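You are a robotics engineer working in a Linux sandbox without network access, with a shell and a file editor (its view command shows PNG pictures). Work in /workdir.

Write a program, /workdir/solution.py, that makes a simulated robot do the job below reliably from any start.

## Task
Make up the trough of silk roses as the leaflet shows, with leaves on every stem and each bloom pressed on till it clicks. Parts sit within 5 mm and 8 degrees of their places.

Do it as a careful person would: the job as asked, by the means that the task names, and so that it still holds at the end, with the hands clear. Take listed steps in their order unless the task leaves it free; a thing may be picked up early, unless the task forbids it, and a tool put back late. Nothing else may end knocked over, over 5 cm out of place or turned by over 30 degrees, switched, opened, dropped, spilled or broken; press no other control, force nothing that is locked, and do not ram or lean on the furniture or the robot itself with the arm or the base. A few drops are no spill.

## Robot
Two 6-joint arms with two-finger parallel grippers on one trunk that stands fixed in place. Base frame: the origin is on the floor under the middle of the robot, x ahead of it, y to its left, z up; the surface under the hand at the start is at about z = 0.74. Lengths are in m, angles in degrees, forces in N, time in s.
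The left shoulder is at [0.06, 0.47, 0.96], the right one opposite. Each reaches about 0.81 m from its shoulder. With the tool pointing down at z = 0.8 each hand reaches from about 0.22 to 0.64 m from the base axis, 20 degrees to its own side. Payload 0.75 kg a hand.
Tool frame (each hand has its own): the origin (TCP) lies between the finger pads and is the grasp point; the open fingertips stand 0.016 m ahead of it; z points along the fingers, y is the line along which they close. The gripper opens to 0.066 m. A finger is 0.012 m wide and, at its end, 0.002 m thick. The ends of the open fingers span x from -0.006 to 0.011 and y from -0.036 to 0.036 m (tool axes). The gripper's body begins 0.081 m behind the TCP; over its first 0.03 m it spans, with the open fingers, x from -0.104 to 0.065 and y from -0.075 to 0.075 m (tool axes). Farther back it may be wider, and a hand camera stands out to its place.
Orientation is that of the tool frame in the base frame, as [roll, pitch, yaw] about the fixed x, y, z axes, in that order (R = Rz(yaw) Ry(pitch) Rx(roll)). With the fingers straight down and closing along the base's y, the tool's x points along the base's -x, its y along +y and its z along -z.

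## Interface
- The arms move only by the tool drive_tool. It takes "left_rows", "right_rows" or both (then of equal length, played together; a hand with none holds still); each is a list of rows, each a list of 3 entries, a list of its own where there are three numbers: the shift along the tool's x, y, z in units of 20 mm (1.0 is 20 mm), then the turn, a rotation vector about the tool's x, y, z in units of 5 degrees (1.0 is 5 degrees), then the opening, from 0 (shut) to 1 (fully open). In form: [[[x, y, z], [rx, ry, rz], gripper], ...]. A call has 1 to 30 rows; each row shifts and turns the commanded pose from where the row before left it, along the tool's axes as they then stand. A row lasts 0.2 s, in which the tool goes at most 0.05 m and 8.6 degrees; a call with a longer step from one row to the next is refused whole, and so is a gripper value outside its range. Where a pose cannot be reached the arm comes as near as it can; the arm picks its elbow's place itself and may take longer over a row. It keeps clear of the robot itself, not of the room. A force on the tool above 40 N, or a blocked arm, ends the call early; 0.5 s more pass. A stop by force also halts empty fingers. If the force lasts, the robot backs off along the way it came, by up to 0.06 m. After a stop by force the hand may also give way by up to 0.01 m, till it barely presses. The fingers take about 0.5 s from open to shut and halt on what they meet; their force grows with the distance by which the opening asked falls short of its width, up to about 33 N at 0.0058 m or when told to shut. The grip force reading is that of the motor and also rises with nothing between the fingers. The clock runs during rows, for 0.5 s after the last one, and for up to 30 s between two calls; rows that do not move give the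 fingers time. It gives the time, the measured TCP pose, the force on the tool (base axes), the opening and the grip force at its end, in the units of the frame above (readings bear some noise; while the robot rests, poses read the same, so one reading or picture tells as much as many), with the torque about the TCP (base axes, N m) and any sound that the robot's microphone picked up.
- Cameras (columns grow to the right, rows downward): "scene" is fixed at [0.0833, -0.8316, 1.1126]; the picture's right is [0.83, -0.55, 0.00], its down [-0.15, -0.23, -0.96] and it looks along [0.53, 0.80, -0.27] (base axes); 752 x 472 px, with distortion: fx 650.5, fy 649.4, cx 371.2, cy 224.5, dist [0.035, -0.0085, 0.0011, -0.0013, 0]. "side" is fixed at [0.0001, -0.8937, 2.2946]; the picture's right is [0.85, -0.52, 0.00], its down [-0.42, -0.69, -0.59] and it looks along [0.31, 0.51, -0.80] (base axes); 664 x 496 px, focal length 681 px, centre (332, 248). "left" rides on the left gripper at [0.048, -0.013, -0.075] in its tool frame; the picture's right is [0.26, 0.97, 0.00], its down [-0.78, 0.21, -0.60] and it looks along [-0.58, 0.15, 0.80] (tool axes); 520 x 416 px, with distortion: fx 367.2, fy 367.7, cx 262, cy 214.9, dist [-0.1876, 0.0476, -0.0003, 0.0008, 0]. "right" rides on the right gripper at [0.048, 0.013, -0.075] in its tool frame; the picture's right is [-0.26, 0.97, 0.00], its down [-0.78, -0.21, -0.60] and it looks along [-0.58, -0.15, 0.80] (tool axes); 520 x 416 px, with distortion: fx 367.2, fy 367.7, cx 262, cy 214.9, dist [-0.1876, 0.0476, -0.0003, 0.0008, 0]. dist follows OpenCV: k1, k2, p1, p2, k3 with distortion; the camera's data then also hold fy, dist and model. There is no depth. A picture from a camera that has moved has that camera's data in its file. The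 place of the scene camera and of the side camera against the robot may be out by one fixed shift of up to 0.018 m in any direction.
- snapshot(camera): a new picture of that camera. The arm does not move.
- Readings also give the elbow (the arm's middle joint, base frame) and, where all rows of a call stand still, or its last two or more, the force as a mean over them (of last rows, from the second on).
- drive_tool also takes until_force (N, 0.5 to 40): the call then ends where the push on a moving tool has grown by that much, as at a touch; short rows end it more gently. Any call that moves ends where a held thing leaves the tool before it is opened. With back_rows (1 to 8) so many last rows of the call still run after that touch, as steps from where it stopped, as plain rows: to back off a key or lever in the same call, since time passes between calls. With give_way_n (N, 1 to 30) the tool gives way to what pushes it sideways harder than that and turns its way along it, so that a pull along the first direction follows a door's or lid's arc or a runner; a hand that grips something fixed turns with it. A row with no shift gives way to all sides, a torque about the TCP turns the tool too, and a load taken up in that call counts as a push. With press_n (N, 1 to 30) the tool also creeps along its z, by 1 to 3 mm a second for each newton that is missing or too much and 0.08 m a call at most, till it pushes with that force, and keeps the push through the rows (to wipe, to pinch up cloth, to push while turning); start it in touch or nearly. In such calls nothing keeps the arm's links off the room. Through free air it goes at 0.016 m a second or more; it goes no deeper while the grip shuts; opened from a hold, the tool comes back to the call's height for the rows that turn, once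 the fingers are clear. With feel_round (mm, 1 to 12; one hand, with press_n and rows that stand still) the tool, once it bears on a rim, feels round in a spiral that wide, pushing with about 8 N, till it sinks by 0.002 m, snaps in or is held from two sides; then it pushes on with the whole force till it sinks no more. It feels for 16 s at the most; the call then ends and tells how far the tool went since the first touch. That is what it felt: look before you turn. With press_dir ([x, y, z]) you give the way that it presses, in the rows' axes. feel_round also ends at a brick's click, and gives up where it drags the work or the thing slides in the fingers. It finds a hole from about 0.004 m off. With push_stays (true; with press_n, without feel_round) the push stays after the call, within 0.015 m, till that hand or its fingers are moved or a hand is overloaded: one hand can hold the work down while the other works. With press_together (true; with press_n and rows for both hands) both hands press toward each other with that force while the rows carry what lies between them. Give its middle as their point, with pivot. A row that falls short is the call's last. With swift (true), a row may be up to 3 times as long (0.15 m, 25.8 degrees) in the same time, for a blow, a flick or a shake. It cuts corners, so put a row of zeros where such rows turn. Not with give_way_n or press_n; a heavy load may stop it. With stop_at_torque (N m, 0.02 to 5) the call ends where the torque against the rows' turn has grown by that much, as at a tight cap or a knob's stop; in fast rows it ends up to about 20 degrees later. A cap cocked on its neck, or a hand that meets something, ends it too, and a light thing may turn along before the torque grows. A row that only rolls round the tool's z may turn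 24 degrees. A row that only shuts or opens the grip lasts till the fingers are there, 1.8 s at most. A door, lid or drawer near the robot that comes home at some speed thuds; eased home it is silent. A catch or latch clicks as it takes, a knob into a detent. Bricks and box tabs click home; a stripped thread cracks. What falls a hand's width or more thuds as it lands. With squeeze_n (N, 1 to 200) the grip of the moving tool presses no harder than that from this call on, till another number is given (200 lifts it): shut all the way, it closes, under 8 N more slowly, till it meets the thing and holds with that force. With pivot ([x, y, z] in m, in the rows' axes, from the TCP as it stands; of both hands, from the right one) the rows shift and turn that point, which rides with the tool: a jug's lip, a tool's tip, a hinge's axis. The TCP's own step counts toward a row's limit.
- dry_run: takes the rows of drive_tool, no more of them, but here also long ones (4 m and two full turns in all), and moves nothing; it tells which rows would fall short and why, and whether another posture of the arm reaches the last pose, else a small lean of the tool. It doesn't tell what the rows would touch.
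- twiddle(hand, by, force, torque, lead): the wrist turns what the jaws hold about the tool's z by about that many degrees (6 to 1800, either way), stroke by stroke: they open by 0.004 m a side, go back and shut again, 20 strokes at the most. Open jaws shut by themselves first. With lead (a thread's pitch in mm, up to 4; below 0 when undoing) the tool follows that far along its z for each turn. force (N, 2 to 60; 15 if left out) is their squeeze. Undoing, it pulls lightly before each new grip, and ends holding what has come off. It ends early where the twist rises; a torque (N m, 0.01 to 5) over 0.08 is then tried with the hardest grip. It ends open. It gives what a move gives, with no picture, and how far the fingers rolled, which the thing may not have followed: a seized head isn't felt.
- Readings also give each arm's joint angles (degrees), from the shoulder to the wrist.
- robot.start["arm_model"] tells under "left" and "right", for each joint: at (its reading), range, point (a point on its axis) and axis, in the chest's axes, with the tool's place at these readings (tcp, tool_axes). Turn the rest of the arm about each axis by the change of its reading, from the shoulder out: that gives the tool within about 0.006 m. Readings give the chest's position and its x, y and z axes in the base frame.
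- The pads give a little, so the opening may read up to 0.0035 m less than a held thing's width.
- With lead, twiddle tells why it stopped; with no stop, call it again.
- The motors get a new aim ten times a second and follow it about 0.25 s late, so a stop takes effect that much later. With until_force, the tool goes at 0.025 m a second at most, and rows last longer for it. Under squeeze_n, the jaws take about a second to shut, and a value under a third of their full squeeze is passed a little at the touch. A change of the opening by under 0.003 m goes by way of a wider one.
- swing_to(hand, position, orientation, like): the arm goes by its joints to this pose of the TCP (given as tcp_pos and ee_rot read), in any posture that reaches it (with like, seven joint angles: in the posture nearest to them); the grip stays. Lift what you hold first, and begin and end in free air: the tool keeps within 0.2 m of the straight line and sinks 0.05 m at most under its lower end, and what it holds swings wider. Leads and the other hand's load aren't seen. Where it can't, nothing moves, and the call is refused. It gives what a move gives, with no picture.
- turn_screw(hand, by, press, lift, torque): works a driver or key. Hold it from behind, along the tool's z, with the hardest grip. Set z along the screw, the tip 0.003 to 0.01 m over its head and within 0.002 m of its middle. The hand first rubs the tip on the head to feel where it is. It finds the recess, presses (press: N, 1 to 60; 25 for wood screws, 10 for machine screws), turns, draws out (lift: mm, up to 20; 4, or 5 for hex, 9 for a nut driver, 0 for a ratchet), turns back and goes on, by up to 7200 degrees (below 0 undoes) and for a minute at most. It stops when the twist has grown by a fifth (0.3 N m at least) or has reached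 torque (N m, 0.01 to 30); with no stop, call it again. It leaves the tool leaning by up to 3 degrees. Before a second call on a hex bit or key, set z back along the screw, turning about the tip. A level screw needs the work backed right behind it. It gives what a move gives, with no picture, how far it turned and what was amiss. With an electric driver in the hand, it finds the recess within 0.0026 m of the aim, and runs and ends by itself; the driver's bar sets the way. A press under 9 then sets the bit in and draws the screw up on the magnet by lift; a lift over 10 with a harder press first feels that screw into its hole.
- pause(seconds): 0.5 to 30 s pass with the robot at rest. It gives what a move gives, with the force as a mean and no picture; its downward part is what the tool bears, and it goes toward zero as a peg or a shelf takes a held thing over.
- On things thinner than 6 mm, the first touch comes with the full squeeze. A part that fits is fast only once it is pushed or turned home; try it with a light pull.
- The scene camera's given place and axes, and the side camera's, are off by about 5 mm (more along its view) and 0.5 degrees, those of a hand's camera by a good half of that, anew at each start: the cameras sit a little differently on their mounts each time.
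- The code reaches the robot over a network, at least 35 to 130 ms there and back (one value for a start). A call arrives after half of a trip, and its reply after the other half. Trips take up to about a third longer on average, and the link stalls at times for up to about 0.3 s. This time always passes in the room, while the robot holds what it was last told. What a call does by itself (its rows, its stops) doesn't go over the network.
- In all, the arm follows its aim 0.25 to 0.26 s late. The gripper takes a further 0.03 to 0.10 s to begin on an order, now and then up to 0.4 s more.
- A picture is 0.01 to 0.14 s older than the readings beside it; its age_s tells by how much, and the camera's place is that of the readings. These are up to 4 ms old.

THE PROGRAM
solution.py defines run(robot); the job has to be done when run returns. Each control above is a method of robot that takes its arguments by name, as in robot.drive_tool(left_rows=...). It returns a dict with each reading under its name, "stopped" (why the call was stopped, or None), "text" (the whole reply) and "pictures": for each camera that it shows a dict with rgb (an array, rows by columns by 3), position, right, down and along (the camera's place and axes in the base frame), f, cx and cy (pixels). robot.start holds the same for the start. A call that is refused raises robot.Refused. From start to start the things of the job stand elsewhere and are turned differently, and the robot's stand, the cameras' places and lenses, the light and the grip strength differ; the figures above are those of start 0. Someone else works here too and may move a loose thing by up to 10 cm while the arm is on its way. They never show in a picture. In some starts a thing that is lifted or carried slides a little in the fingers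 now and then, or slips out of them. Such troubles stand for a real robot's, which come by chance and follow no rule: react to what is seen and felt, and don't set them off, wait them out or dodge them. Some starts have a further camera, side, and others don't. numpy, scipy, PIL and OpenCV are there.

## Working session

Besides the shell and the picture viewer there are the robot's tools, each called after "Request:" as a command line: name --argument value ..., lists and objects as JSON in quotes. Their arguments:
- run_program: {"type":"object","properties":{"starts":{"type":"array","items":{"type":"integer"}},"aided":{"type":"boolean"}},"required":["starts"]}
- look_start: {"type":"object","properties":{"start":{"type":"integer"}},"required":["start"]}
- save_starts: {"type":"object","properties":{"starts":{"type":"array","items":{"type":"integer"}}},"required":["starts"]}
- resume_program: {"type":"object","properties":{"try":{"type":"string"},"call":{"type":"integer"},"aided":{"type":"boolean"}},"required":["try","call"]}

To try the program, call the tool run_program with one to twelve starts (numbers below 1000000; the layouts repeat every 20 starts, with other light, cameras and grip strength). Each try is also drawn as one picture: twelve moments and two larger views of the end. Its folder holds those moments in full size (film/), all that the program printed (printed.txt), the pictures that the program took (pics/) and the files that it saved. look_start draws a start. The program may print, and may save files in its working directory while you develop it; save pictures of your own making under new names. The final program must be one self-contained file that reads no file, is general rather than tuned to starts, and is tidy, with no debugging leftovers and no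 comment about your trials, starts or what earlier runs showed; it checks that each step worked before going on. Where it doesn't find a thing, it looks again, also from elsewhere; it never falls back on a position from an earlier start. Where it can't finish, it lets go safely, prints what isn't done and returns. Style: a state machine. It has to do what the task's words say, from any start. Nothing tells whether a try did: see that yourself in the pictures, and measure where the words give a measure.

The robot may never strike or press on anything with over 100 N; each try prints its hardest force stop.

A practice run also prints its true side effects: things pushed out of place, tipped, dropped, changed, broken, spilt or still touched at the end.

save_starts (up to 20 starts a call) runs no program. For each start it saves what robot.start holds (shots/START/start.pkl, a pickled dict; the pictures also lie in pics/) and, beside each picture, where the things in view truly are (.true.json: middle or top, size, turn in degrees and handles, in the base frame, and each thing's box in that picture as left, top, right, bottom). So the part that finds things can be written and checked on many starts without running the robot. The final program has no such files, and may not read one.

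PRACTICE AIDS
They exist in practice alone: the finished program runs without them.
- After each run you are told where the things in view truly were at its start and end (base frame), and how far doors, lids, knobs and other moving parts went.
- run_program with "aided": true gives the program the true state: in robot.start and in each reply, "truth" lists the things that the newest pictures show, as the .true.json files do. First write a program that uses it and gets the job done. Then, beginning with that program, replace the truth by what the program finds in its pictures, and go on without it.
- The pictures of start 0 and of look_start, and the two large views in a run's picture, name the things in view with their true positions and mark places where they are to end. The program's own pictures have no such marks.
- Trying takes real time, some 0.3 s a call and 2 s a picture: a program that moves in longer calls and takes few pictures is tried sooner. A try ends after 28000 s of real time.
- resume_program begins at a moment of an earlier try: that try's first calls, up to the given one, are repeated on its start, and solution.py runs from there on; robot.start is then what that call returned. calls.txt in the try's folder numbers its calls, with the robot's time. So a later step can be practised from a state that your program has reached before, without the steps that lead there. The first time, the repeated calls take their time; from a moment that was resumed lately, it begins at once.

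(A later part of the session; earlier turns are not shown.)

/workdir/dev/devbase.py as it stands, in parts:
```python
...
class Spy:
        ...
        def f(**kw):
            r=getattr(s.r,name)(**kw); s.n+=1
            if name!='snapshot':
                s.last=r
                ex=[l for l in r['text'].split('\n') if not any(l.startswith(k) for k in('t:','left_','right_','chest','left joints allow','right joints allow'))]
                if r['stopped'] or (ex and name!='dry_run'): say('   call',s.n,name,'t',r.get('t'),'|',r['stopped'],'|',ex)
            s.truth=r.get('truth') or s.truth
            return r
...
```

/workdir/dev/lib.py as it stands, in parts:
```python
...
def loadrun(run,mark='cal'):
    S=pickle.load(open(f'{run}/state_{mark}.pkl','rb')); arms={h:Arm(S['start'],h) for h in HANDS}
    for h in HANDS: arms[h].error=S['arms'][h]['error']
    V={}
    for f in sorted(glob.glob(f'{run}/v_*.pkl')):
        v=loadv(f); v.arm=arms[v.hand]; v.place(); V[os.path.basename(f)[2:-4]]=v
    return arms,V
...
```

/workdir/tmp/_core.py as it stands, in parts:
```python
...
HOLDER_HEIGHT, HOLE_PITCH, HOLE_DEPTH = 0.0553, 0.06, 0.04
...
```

View /workdir/start0/pics/000_side.png

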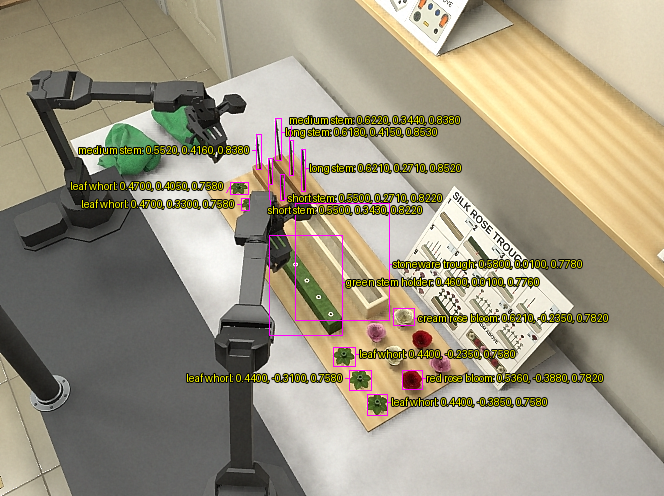

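```bash
cd /workdir && ls runs runs/014_start2 | head -80; cat dev/e5.py
```

```text
runs:
002_start0
004_start0
004_start1
004_start2
004_start3
005_start0
005_start1
006_start0
006_start1
008_start0
008_start1
009_start0
010_start0
011_start1
012_start1
013_start1
014_start2
014_start3
014_start4
014_start5
014_start6
014_start7
014_start8
014_start9

runs/014_start2:
calls.txt
film
film.png
log.txt
pics
printed.txt
solution.py
state_cal.pkl
v_s00_left.pkl
v_s00_right.pkl
v_s01_left.pkl
v_s01_right.pkl
v_s02_left.pkl
v_s02_right.pkl
v_s03_left.pkl
v_s03_right.pkl
v_s04_left.pkl
v_s04_right.pkl
v_s05_left.pkl
v_s05_right.pkl
v_s06_left.pkl
v_s06_right.pkl
v_s07_left.pkl
v_s07_right.pkl
v_s08_left.pkl
v_s08_right.pkl
v_s09_left.pkl
v_s09_right.pkl
v_s10_left.pkl
v_s10_right.pkl
v_s11_left.pkl
v_s11_right.pkl
class Arm:
    def __init__(s,start,h):
        s.h=h; s.kin=Kin(start,h); s.grip=1.; s.read(start); s.cmd=s.kin.fk(s.q); s.qc=s.q.copy(); s.side=np.zeros(6)
        s.c=np.radians([[0,0,.13,0],[0,-.125,.55,.075],[0,-.11,.2,.05],[0,-1.2,.13,0],[0,-.1,.28,0],[0,0,.24,0]])
        s.P=np.array([np.diag(np.radians(v)**2) for v in[[.05,0,.06,0],[.2,.03,.2,.03],[.2,.03,.15,.03],[.2,.5,.06,0],[.1,.3,.1,0],[.1,0,.08,0]]])
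    def read(s,r):
        h=s.h; q0=np.radians(np.array(r[h+'_joint angles'])[IDX]); q=q0.copy(); p=np.array(r[h+'_tcp_pos']); R=rpy(r[h+'_ee_rot'])
        for _ in range(2):
            pp,RR,J=s.kin.jac(q); M=np.vstack([J[:3]/1e-4,J[3:]/6e-4,np.eye(6)/1e-3]); q=q+np.linalg.lstsq(M,np.r_[(p-pp)/1e-4,logR(R@RR.T)/6e-4,(q0-q)/1e-3],rcond=None)[0]
        s.q=q
    def phi(s,q,side): t=s.kin.tau(q); return np.c_[np.ones(6),t,side,side*np.abs(t)]
    def lead(s,q,side): return (s.phi(q,side)*s.c).sum(1)
    def learn(s,q0,side):
        f=s.phi(s.q,side); far=np.abs(s.q-q0).max()
        for j in range(6):
            s.P[j,0,0]+=(.02*DEG)**2+(min(far,.5)*.4*DEG)**2
            e=s.qc[j]-s.q[j]-f[j]@s.c[j]
            if side[j] and ((s.q[j]-q0[j])*side[j]>.05*DEG or e*side[j]>0):
                k=s.P[j]@f[j]; k=k/(f[j]@k+(.03*DEG)**2); s.c[j]+=k*e; s.P[j]-=np.outer(k,f[j]@s.P[j])
    def plan(s,p,R,n):
        p0,R0=s.kin.fk(s.q); w=logR(R0.T@R); q=s.q; Q=[]; t=np.arange(1,n+1)/n
        for a in (t*t*(3-2*t) if n>2 else t): q=s.kin.ik(p0+a*(p-p0),R0@rv(a*w),q)[0]; Q.append(q)
        held=s.q.copy(); side=np.zeros(6); C=[]
        for q in Q:
            mv=np.abs(q-held)>TOL; side=np.where(mv,np.sign(q-held),side); held=np.where(mv|((q-held)*side>0),q,held); C.append(held+s.lead(held,side))
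        s.side=side; s.goal=Q[-1]; return C
    def rows(s,C):
        out=[]
        for qc in C:
            p,R=s.kin.fk(qc); p0,R0=s.cmd; out.append([(R0.T@(p-p0)/.02).tolist(),(logR(R0.T@R)/DEG/5).tolist(),s.grip]); s.cmd=p,R; s.qc=qc
        return out
TOL=np.radians([.015,.03,.03,.15,.05,.2])
def run(robot):
    A={h:Arm(robot.start,h) for h in SH}; rng=np.random.default_rng(0); data=[]
    for h,a in A.items():
        p=np.array([.45,.3 if h=='left' else -.3,1.03]); R=toolR(azim(h,p),55)
        r=robot.swing_to(hand=h,position=p.tolist(),orientation=Rot.from_matrix(R).as_euler('xyz',degrees=True).tolist()); a.read(r); a.cmd=p,R; a.qc=a.kin.ik(p,R,a.q)[0]
    def go(T,n,tag,still=1):
        q0={h:a.q for h,a in A.items()}; C={h:A[h].plan(*T[h],n) for h in A}
        r=robot.drive_tool(**{h+'_rows':A[h].rows(C[h]+C[h][-1:]*still) for h in A})
        for h,a in A.items():
            a.read(r); data.append(dict(h=h,tag=tag,t=r['t'],q0=q0[h],q=a.q,qc=a.qc,side=a.side,goal=a.goal,err=a.kin.fk(a.q)[0]-T[h][0],F=r[h+'_wrist_force'],c=a.c.copy(),raw=r[h+'_joint angles'])); a.learn(q0[h],a.side)
        if r['stopped'] or 'reach' in r['text']: say(tag,r['text'])
    for k in range(12):
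        T={}
        for h in A:
            sg=1 if h=='left' else -1
            p=np.array([rng.uniform(.46,.58),sg*(rng.uniform(.13,.2) if k%2 else rng.uniform(.2,.42)),1.04 if (h=='left' and k%2==0) else .99]); T[h]=p,toolR(azim(h,p),rng.uniform(40,55))
        go(T,14,'big'); go(T,1,'fix1'); go(T,1,'fix2')
        for i in range(2):
            T={h:(T[h][0]+np.r_[rng.normal(size=2)*.0015,-.015],T[h][1]) for h in A}; go(T,4,'down')
        for i in range(2):
            T={h:(T[h][0]+np.r_[rng.normal(size=2)*.001,0],T[h][1]) for h in A}; go(T,1,'side'); go(T,1,'side2')
        if k%3==0:
            r=robot.pause(seconds=3)
            for h,a in A.items(): q=a.q; a.read(r); say('creep',h,(a.q-q)/DEG,a.side,(a.kin.fk(a.q)[0]-a.kin.fk(q)[0])*1e3)
        T={h:(T[h][0]+[0,0,.03],T[h][1]) for h in A}; go(T,5,'up')
    pickle.dump(data,open('fr.pkl','wb'))
```

```bash
cd /workdir && cut -c1-200 runs/013_start1/log.txt | head -60; grep -n "before\|down" runs/012_start1/log.txt | cut -c1-180; cut -c1-220 runs/008_start0/log.txt | tail -32
```

```text
left -4.09424378275869 [-0.9939 -0.1102  0.    ] 0.4705063
right -0.6141666531563054 [ 0.9528 -0.3038  0.    ] 0.50621104
295 at left t=397.3 at [0.4505 0.0096 0.9911] err [ 0.7 -0.1  0. ] F [ 1.3 -2.8 -1.9] w 0.0255 g 0.1 q [ 34.  39.  94. -48. -72.  36.]
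295 at right t=397.3 at [0.4497 0.0011 1.0184] err [ 0.3 -0.   0.8] F [1.6 1.  0.2] w 0.0478 g 11.8 q [ 43.  33.  58.  28.  60. -46.]
298 shut left t=398.8 at [0.4516 0.0109 0.9914] err [1.9 1.1 0.3] F [ 3.2 -0.9 -1.3] w 0.0107 g 17.2 q [ 34.  39.  94. -48. -72.  36.]
298 shut right t=398.8 at [0.4484 0.0019 1.0184] err [-1.   0.8  0.8] F [ 0.9  1.8 -0.2] w 0.0476 g 11.6 q [ 43.  33.  58.  28.  60. -46.]
calyx 0.0 0.0
stem -0.134045338630688 0.48268294
MARK hover call 308 wall 26.69285011291504
309 p 0 got [0.7 1.2 0.3] F [1.6 0.1 0.4] w 0.0104 dip -11.9 [([0.621, -0.235, 0.782], 0, [0.761, 0.802])]
311 p 0.005 got [ 0.4  0.3 -5.6] F [ 0.6 -2.4 -2.4] w 0.0104 dip -12.0 [([0.621, -0.235, 0.782], 0, [0.761, 0.802])]
313 p 0.01 got [ 0.4  0.7 -9.7] F [-2.1  2.2 -0.9] w 0.0104 dip -12.0 [([0.621, -0.235, 0.782], 0, [0.761, 0.802])]
315 p 0.014 got [  1.2   0.7 -14.2] F [ 3.1 -2.3 -3.2] w 0.0104 dip -12.1 [([0.621, -0.235, 0.782], 0, [0.761, 0.802])]
   call 317 drive_tool t 419.5 | None | ['heard: snap']
317 p 0.018 got [  0.3  -0.1 -14.9] F [ 1.3 -1.6 -1.6] w 0.0104 dip -12.5 [([0.621, -0.235, 0.782], 0, [0.761, 0.802])]
319 p 0.022 got [  1.1  -0.6 -15.4] F [ 1.2 -0.6  0.1] w 0.0104 dip -12.6 [([0.621, -0.235, 0.782], 0, [0.761, 0.802])]
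321 p 0.027 got [  1.3  -0.7 -15.8] F [-0.4  1.   3.3] w 0.0104 dip -13.6 [([0.621, -0.235, 0.782], 0, [0.761, 0.802])]
323 p 0.032 got [  1.6  -0.6 -16.9] F [-4.6  3.9  7.6] w 0.0104 dip -13.7 [([0.621, -0.235, 0.782], 0, [0.761, 0.802])]
[([0.621, -0.235, 0.782], 0, [0.761, 0.802])] [([0.578, 0.158, 0.853], 2, [0.784, 0.923])] [([0.576, 0.158, 0.889], 2, [0.879, 0.899])]
334 stem left t=443.7 at [0.5471 0.3443 0.8719] err [0.4 0.5 0.4] F [ 0.7 -0.5  0. ] w 0.0047 g 25.5 q [ 13.  24. 129.   3. -41.   1.]
rod -1.3618421286344635 -1.772818514704728 0.77400225
343 took right t=464.7 at [ 0.4176 -0.0027  0.9442] err [ 0.2 -0.2 -0.2] F [1.1 0.8 0.2] w 0.0039 g 25.5 q [ 43.  28. 105. -56. -40.  42.]
343 took left t=464.7 at [0.4202 0.0029 0.9916] err [ 0.3 -0.4  1.4] F [-1.7  1.3  0.2] w 0.0049 g 25.0 q [ 42.  21. 100. -77. -31.  67.]
[([0.419, -0.001, 0.942], 1, [0.872, 1.011])]
[([0.418, -0.002, 0.942], 3, [0.872, 1.012])]
foot -0.49787172973154187 1.2896553903818622 0.4452752 [array([ 0.5783, -0.14  ,  0.8243])]
355 in right t=487.5 at [ 0.576  -0.1403  0.89  ] err [1.  1.6 2.8] F [-0.4  0.5 -2. ] w 0.0031 g 24.9 q [ 42.  38.  99.  51. -43. -30.]
356 deep right t=490.5 at [ 0.5767 -0.1413  0.8608] err [1.7 0.6 3.6] F [ 1.  -0.9  0.2] w 0.0031 g 25.0 q [ 42.  42.  99.  48. -46. -26.]
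[([0.579, -0.14, 0.853], 0, [0.784, 0.923])]
MARK stem6 call 360 wall 93.56322050094604
369 shut right t=511.1 at [ 0.6209 -0.2337  0.7976] err [-0.1  1.3  0.6] F [-4.3 -1.9 -0.4] w 0.0478 g 19.9 q [23. 44. 81. -1. 23.  4.]
left 0.48552704 0.7621202
right 0.28174558 0.2037582
calyx [ 2.1091 -0.14    0.    ] top [ 0.5801 -0.1393  0.9233]
MARK hover6 call 379 wall 110.95149874687195
380 q 0 got [0.8 0.5 0.9] F [9.9 5.3 2.9] w 0.0478 dip 57.8 [([0.581, -0.139, 0.945], 0, [0.924, 0.966])]
382 q 0.005 got [ 0.  -0.3 -4.6] F [-7.1 -4.5 -5.3] w 0.0478 dip 58.0 [([0.58, -0.14, 0.94], 0, [0.919, 0.96])]
384 q 0.01 got [-0.5  0.4 -8.6] F [-2.5 -0.9 -0.6] w 0.0478 dip 58.1 [([0.58, -0.139, 0.936], 0, [0.915, 0.957])]
   call 386 drive_tool t 530.8 | None | ['heard: snap']
386 q 0.014 got [ 1.2  0.7 -9.7] F [8.4 5.1 2.9] w 0.0478 dip 57.4 [([0.582, -0.139, 0.935], 0, [0.914, 0.956])]
388 q 0.018 got [  2.2   1.5 -10.4] F [3.6 2.4 4.4] w 0.0476 dip 57.0 [([0.582, -0.138, 0.934], 1, [0.913, 0.956])]
390 q 0.022 got [  2.4   1.3 -12.1] F [ 1.5 -0.4  2.4] w 0.0468 dip 56.8 [([0.582, -0.139, 0.934], 1, [0.913, 0.955])]
392 q 0.027 got [  3.6   2.4 -12.7] F [4.8 2.7 5.6] w 0.0465 dip 56.0 [([0.583, -0.138, 0.934], 1, [0.913, 0.956])]
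394 q 0.032 got [  3.1   4.1 -14.1] F [3.1 2.  6.2] w 0.046 dip 55.6 [([0.583, -0.136, 0.934], 2, [0.912, 0.956])]
[([0.579, -0.137, 0.935], 2, [0.913, 0.956])] [([0.579, -0.139, 0.853], 2, [0.784, 0.923])]
10:219 (0, 0) before [-0.3 -0.1  3.8] after [ 0.4  0.1 -7. ] [([0.578, 0.159, 0.925], 0, [0.916, 0.935])]
11:225 (2, 0) before [1.8 0.  3.6] after [ 0.4  0.1 -7.9] [([0.579, 0.158, 0.925], 1, [0.915, 0.934])]
12:233 (-2, 0) before [-1.4  0.4  5.1] after [-2.7 -0.8 -7.8] [([0.575, 0.16, 0.925], 0, [0.916, 0.934])]
13:241 (0, 2) before [0.1 2.9 4.5] after [-0.2  2.9 -7.7] [([0.579, 0.161, 0.925], 0, [0.916, 0.934])]
14:248 (0, -2) before [ 0.3 -2.2  4.4] after [ 0.  -1.9 -7.4] [([0.577, 0.157, 0.925], 0, [0.916, 0.935])]
15:254 (0, 3.5) before [-0.4  3.6  4.2] after [-0.5  3.7 -7.6] [([0.579, 0.162, 0.925], 0, [0.916, 0.934])]
16:259 (0, 0) before [0.2 0.  4.1] after [ -0.8   0.8 -16.8] [([0.578, 0.16, 0.916], 0, [0.906, 0.925])]
17:260 down left t=343.4 at [0.5751 0.1614 0.9085] err [-0.1  0.  -0.1] F [ 0.1  0.3 -0.5] w 0.012 g 10.8 q [30. 27. 94.  3. 10.  2.]
40 over right t=69.3 at [ 0.4587 -0.1402  0.9011] err [-1.3 -0.2  1.1] F [-5.8 -3.1 -2.3] w 0.0661 g 0.1 q [ 30.  27.  88.  32.  54. -77.]
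43 near left t=71.5 at [0.4625 0.1499 0.8293] err [ 2.5 -0.1 -0.7] F [ 1.6 -1.2 -1.3] w 0.0661 g 0.0 q [ 29.  33.  90.  34.  48. -84.]
43 near right t=71.5 at [ 0.4601 -0.1396  0.8293] err [ 0.1  0.4 -0.7] F [ 1.4  1.7 -1.8] w 0.0661 g 0.2 q [ 30.  34.  91.  37.  46. -85.]
44 at left t=73.5 at [0.4599 0.1499 0.8067] err [-0.1 -0.1  0.7] F [-1.2  1.3 -2.4] w 0.0661 g 0.1 q [ 29.  36.  92.  36.  45. -87.]
44 at right t=73.5 at [ 0.4597 -0.1401  0.805 ] err [-0.3 -0.1 -1. ] F [ 0.4  1.7 -2. ] w 0.0661 g 0.1 q [ 30.  37.  92.  39.  43. -87.]
45 at left t=74.9 at [0.4602 0.1497 0.8066] err [ 0.2 -0.3  0.6] F [ 0.6  0.5 -1.6] w 0.0661 g 0.1 q [ 29.  36.  91.  36.  45. -87.]
45 at right t=74.9 at [ 0.4598 -0.1397  0.8058] err [-0.2  0.3 -0.2] F [ 1.1  1.1 -1.8] w 0.0661 g 0.0 q [ 30.  37.  92.  39.  43. -87.]
48 shut left t=77.3 at [0.4601 0.1497 0.8067] err [460.1 149.7 806.7] F [ 0.3 -0.3  0.3] w 0.0395 g 22.5 q [ 29.  36.  91.  36.  45. -87.]
48 shut right t=77.3 at [ 0.4598 -0.1397  0.806 ] err [ 459.8 -139.7  806. ] F [0.  1.2 0.5] w 0.0398 g 24.1 q [ 30.  37.  92.  39.  43. -87.]
51 lift left t=80.4 at [0.4589 0.1502 0.8773] err [-1.1  0.2 -2.7] F [-1.1  2.2 -3.3] w 0.0395 g 22.8 q [ 29.  28.  89.  31.  54. -80.]
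51 lift right t=80.4 at [ 0.4593 -0.1393  0.8775] err [-0.7  0.7 -2.5] F [ 7.4  3.9 -0.7] w 0.0398 g 23.3 q [ 30.  29.  89.  34.  52. -79.]
52 lift2 left t=81.9 at [0.4598 0.1503 0.8786] err [-0.2  0.3 -1.4] F [ 4.2 -3.1 -3. ] w 0.0395 g 22.6 q [ 29.  28.  89.  31.  54. -80.]
52 lift2 right t=81.9 at [ 0.4594 -0.1393  0.8783] err [-0.6  0.7 -1.7] F [-0.2  0.6 -1.8] w 0.0398 g 23.3 q [ 30.  29.  89.  34.  52. -79.]
[('green stem holder', [0.457, 0.01, 0.849], 'yaw', -90.0, 'tilt', 0, [0.821, 0.876])]
55 above left t=85.2 at [0.5786 0.1504 0.88  ] err [-1.4  0.4 -0. ] F [-17.3   6.8  -4.8] w 0.0395 g 22.3 q [ 23.  51.  46.  28.  74. -76.]
55 above right t=85.2 at [ 0.5787 -0.14    0.8798] err [-1.3  0.  -0.2] F [-11.7  -4.8  -3.1] w 0.0398 g 23.4 q [ 24.  52.  47.  29.  71. -73.]
56 hover left t=87.1 at [0.5794 0.15   0.8688] err [-0.6  0.  -0.2] F [16.3 -6.4  2. ] w 0.0395 g 22.0 q [ 23.  52.  47.  28.  72. -77.]
56 hover right t=87.1 at [ 0.5793 -0.1404  0.8685] err [-0.7 -0.4 -0.5] F [-13.7  -5.2  -3.5] w 0.0398 g 23.3 q [ 24.  52.  48.  29.  70. -74.]
57 hover left t=88.5 at [0.5796 0.1505 0.8686] err [-0.4  0.5 -0.4] F [-13.    4.6  -3.6] w 0.0395 g 22.1 q [ 23.  52.  47.  28.  72. -77.]
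57 hover right t=88.5 at [ 0.5793 -0.1397  0.8673] err [-0.7  0.3 -1.7] F [-0.7 -0.4 -2.1] w 0.0398 g 23.8 q [ 24.  52.  48.  29.  69. -74.]
[('green stem holder', [0.578, 0.01, 0.839], 'yaw', -90.0, 'tilt', 0, [0.811, 0.867])]
MARK hover call 59 wall 93.40401458740234
60 enter left t=91.2 at [0.5806 0.1504 0.8524] err [ 0.6  0.4 -1.6] F [14.5 -6.3 -0.9] w 0.0395 g 22.8 q [ 23.  53.  48.  29.  70. -78.]
60 enter right t=91.2 at [ 0.5802 -0.1403  0.8537] err [ 0.2 -0.3 -0.3] F [-16.2  -7.5  -4. ] w 0.0398 g 23.0 q [ 24.  53.  49.  29.  68. -75.]
[('green stem holder', [0.579, 0.009, 0.824], 'yaw', -90.0, 'tilt', 0, [0.795, 0.853])] [('stoneware trough', [0.58, 0.01, 0.778], 'yaw', -90.0, 'tilt', 0, [0.749, 0.807])]
63 down left t=94.2 at [0.5806 0.1507 0.8264] err [ 0.6  0.7 -0.6] F [-3.4  2.7 -1. ] w 0.0395 g 22.3 q [ 23.  55.  49.  29.  68. -80.]
63 down right t=94.2 at [ 0.5794 -0.1395  0.8265] err [-0.6  0.5 -0.5] F [-13.4  -6.9  -1.3] w 0.0398 g 23.5 q [ 24.  55.  51.  30.  65. -77.]
[('green stem holder', [0.579, 0.01, 0.797], 'yaw', -90.0, 'tilt', 0, [0.769, 0.825])] [('stoneware trough', [0.58, 0.01, 0.778], 'yaw', -90.0, 'tilt', 0, [0.749, 0.807])]
66 up left t=99.0 at [0.5794 0.1489 0.8986] err [-0.6 -1.1 -1.4] F [-9.   3.6 -3.2] w 0.0524 g 0.0 q [ 23.  51.  43.  28.  77. -75.]
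66 up right t=99.0 at [ 0.5809 -0.1392  0.901 ] err [0.9 0.8 1. ] F [12.2  5.2  1.9] w 0.0518 g 0.1 q [ 24.  51.  44.  28.  74. -72.]
[('green stem holder', [0.579, 0.01, 0.796], 'yaw', -90.0, 'tilt', 0, [0.769, 0.824])] [('stoneware trough', [0.58, 0.01, 0.778], 'yaw', -90.0, 'tilt', 0, [0.749, 0.807])]
MARK holder call 69 wall 114.01820588111877
```

```bash
cd /workdir/dev && cat > t5.py <<'E'
from lib import *
import json
for st in sys.argv[1:]:
    run=glob.glob(f'/workdir/runs/0[01][84]_start{st}')[0]
    arms,V=loadrun(run); views=[v for k,v in V.items() if k[0]=='s']
    for f in(find_trough,find_holder,find_whorls,find_stems,find_blooms):
        t=time.process_time(); r=f(views,.749+(HOLDER_HEIGHT if f is find_holder else 0)); t=time.process_time()-t
        print(st,f.__name__,round(t,1),None if r is None else r[[0,5]].ravel() if isinstance(r,np.ndarray) else [(p.sort,*(p.base[:2]*1e3).round(1).tolist()) for p in r])
E
python t5.py 2 3
```

```text
2 find_trough 1.9 [ 0.58    0.1604  0.8243  0.5804 -0.1396  0.8243]
2 find_holder 3.6 [ 0.4601  0.16    0.8043  0.4599 -0.14    0.8044]
2 find_whorls 2.9 [('leaf', 470.0, 330.1), ('leaf', 440.0, -310.2), ('leaf', 440.0, -235.1), ('leaf', 470.1, 255.2), ('leaf', 469.9, 405.2), ('leaf', 440.0, -385.4)]
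2 find_stems 1.2 [('short', 550.2, 343.3), ('short', 550.2, 271.3), ('long', 620.8, 271.5)]
2 find_blooms 0.5 []
3 find_trough 1.9 [ 0.58    0.1599  0.8243  0.58   -0.1401  0.8243]
3 find_holder 3.5 [ 0.46    0.1599  0.8041  0.4599 -0.1401  0.8045]
3 find_whorls 2.6 [('leaf', 440.1, -235.0), ('leaf', 470.0, 330.2), ('leaf', 440.1, -310.0), ('leaf', 470.2, 255.3), ('leaf', 470.0, 405.0), ('leaf', 440.0, -385.1)]
3 find_stems 1.1 [('short', 549.7, 343.0), ('short', 549.9, 271.1), ('medium', 623.8, 343.0), ('long', 620.5, 271.4)]
3 find_blooms 0.4 []
```

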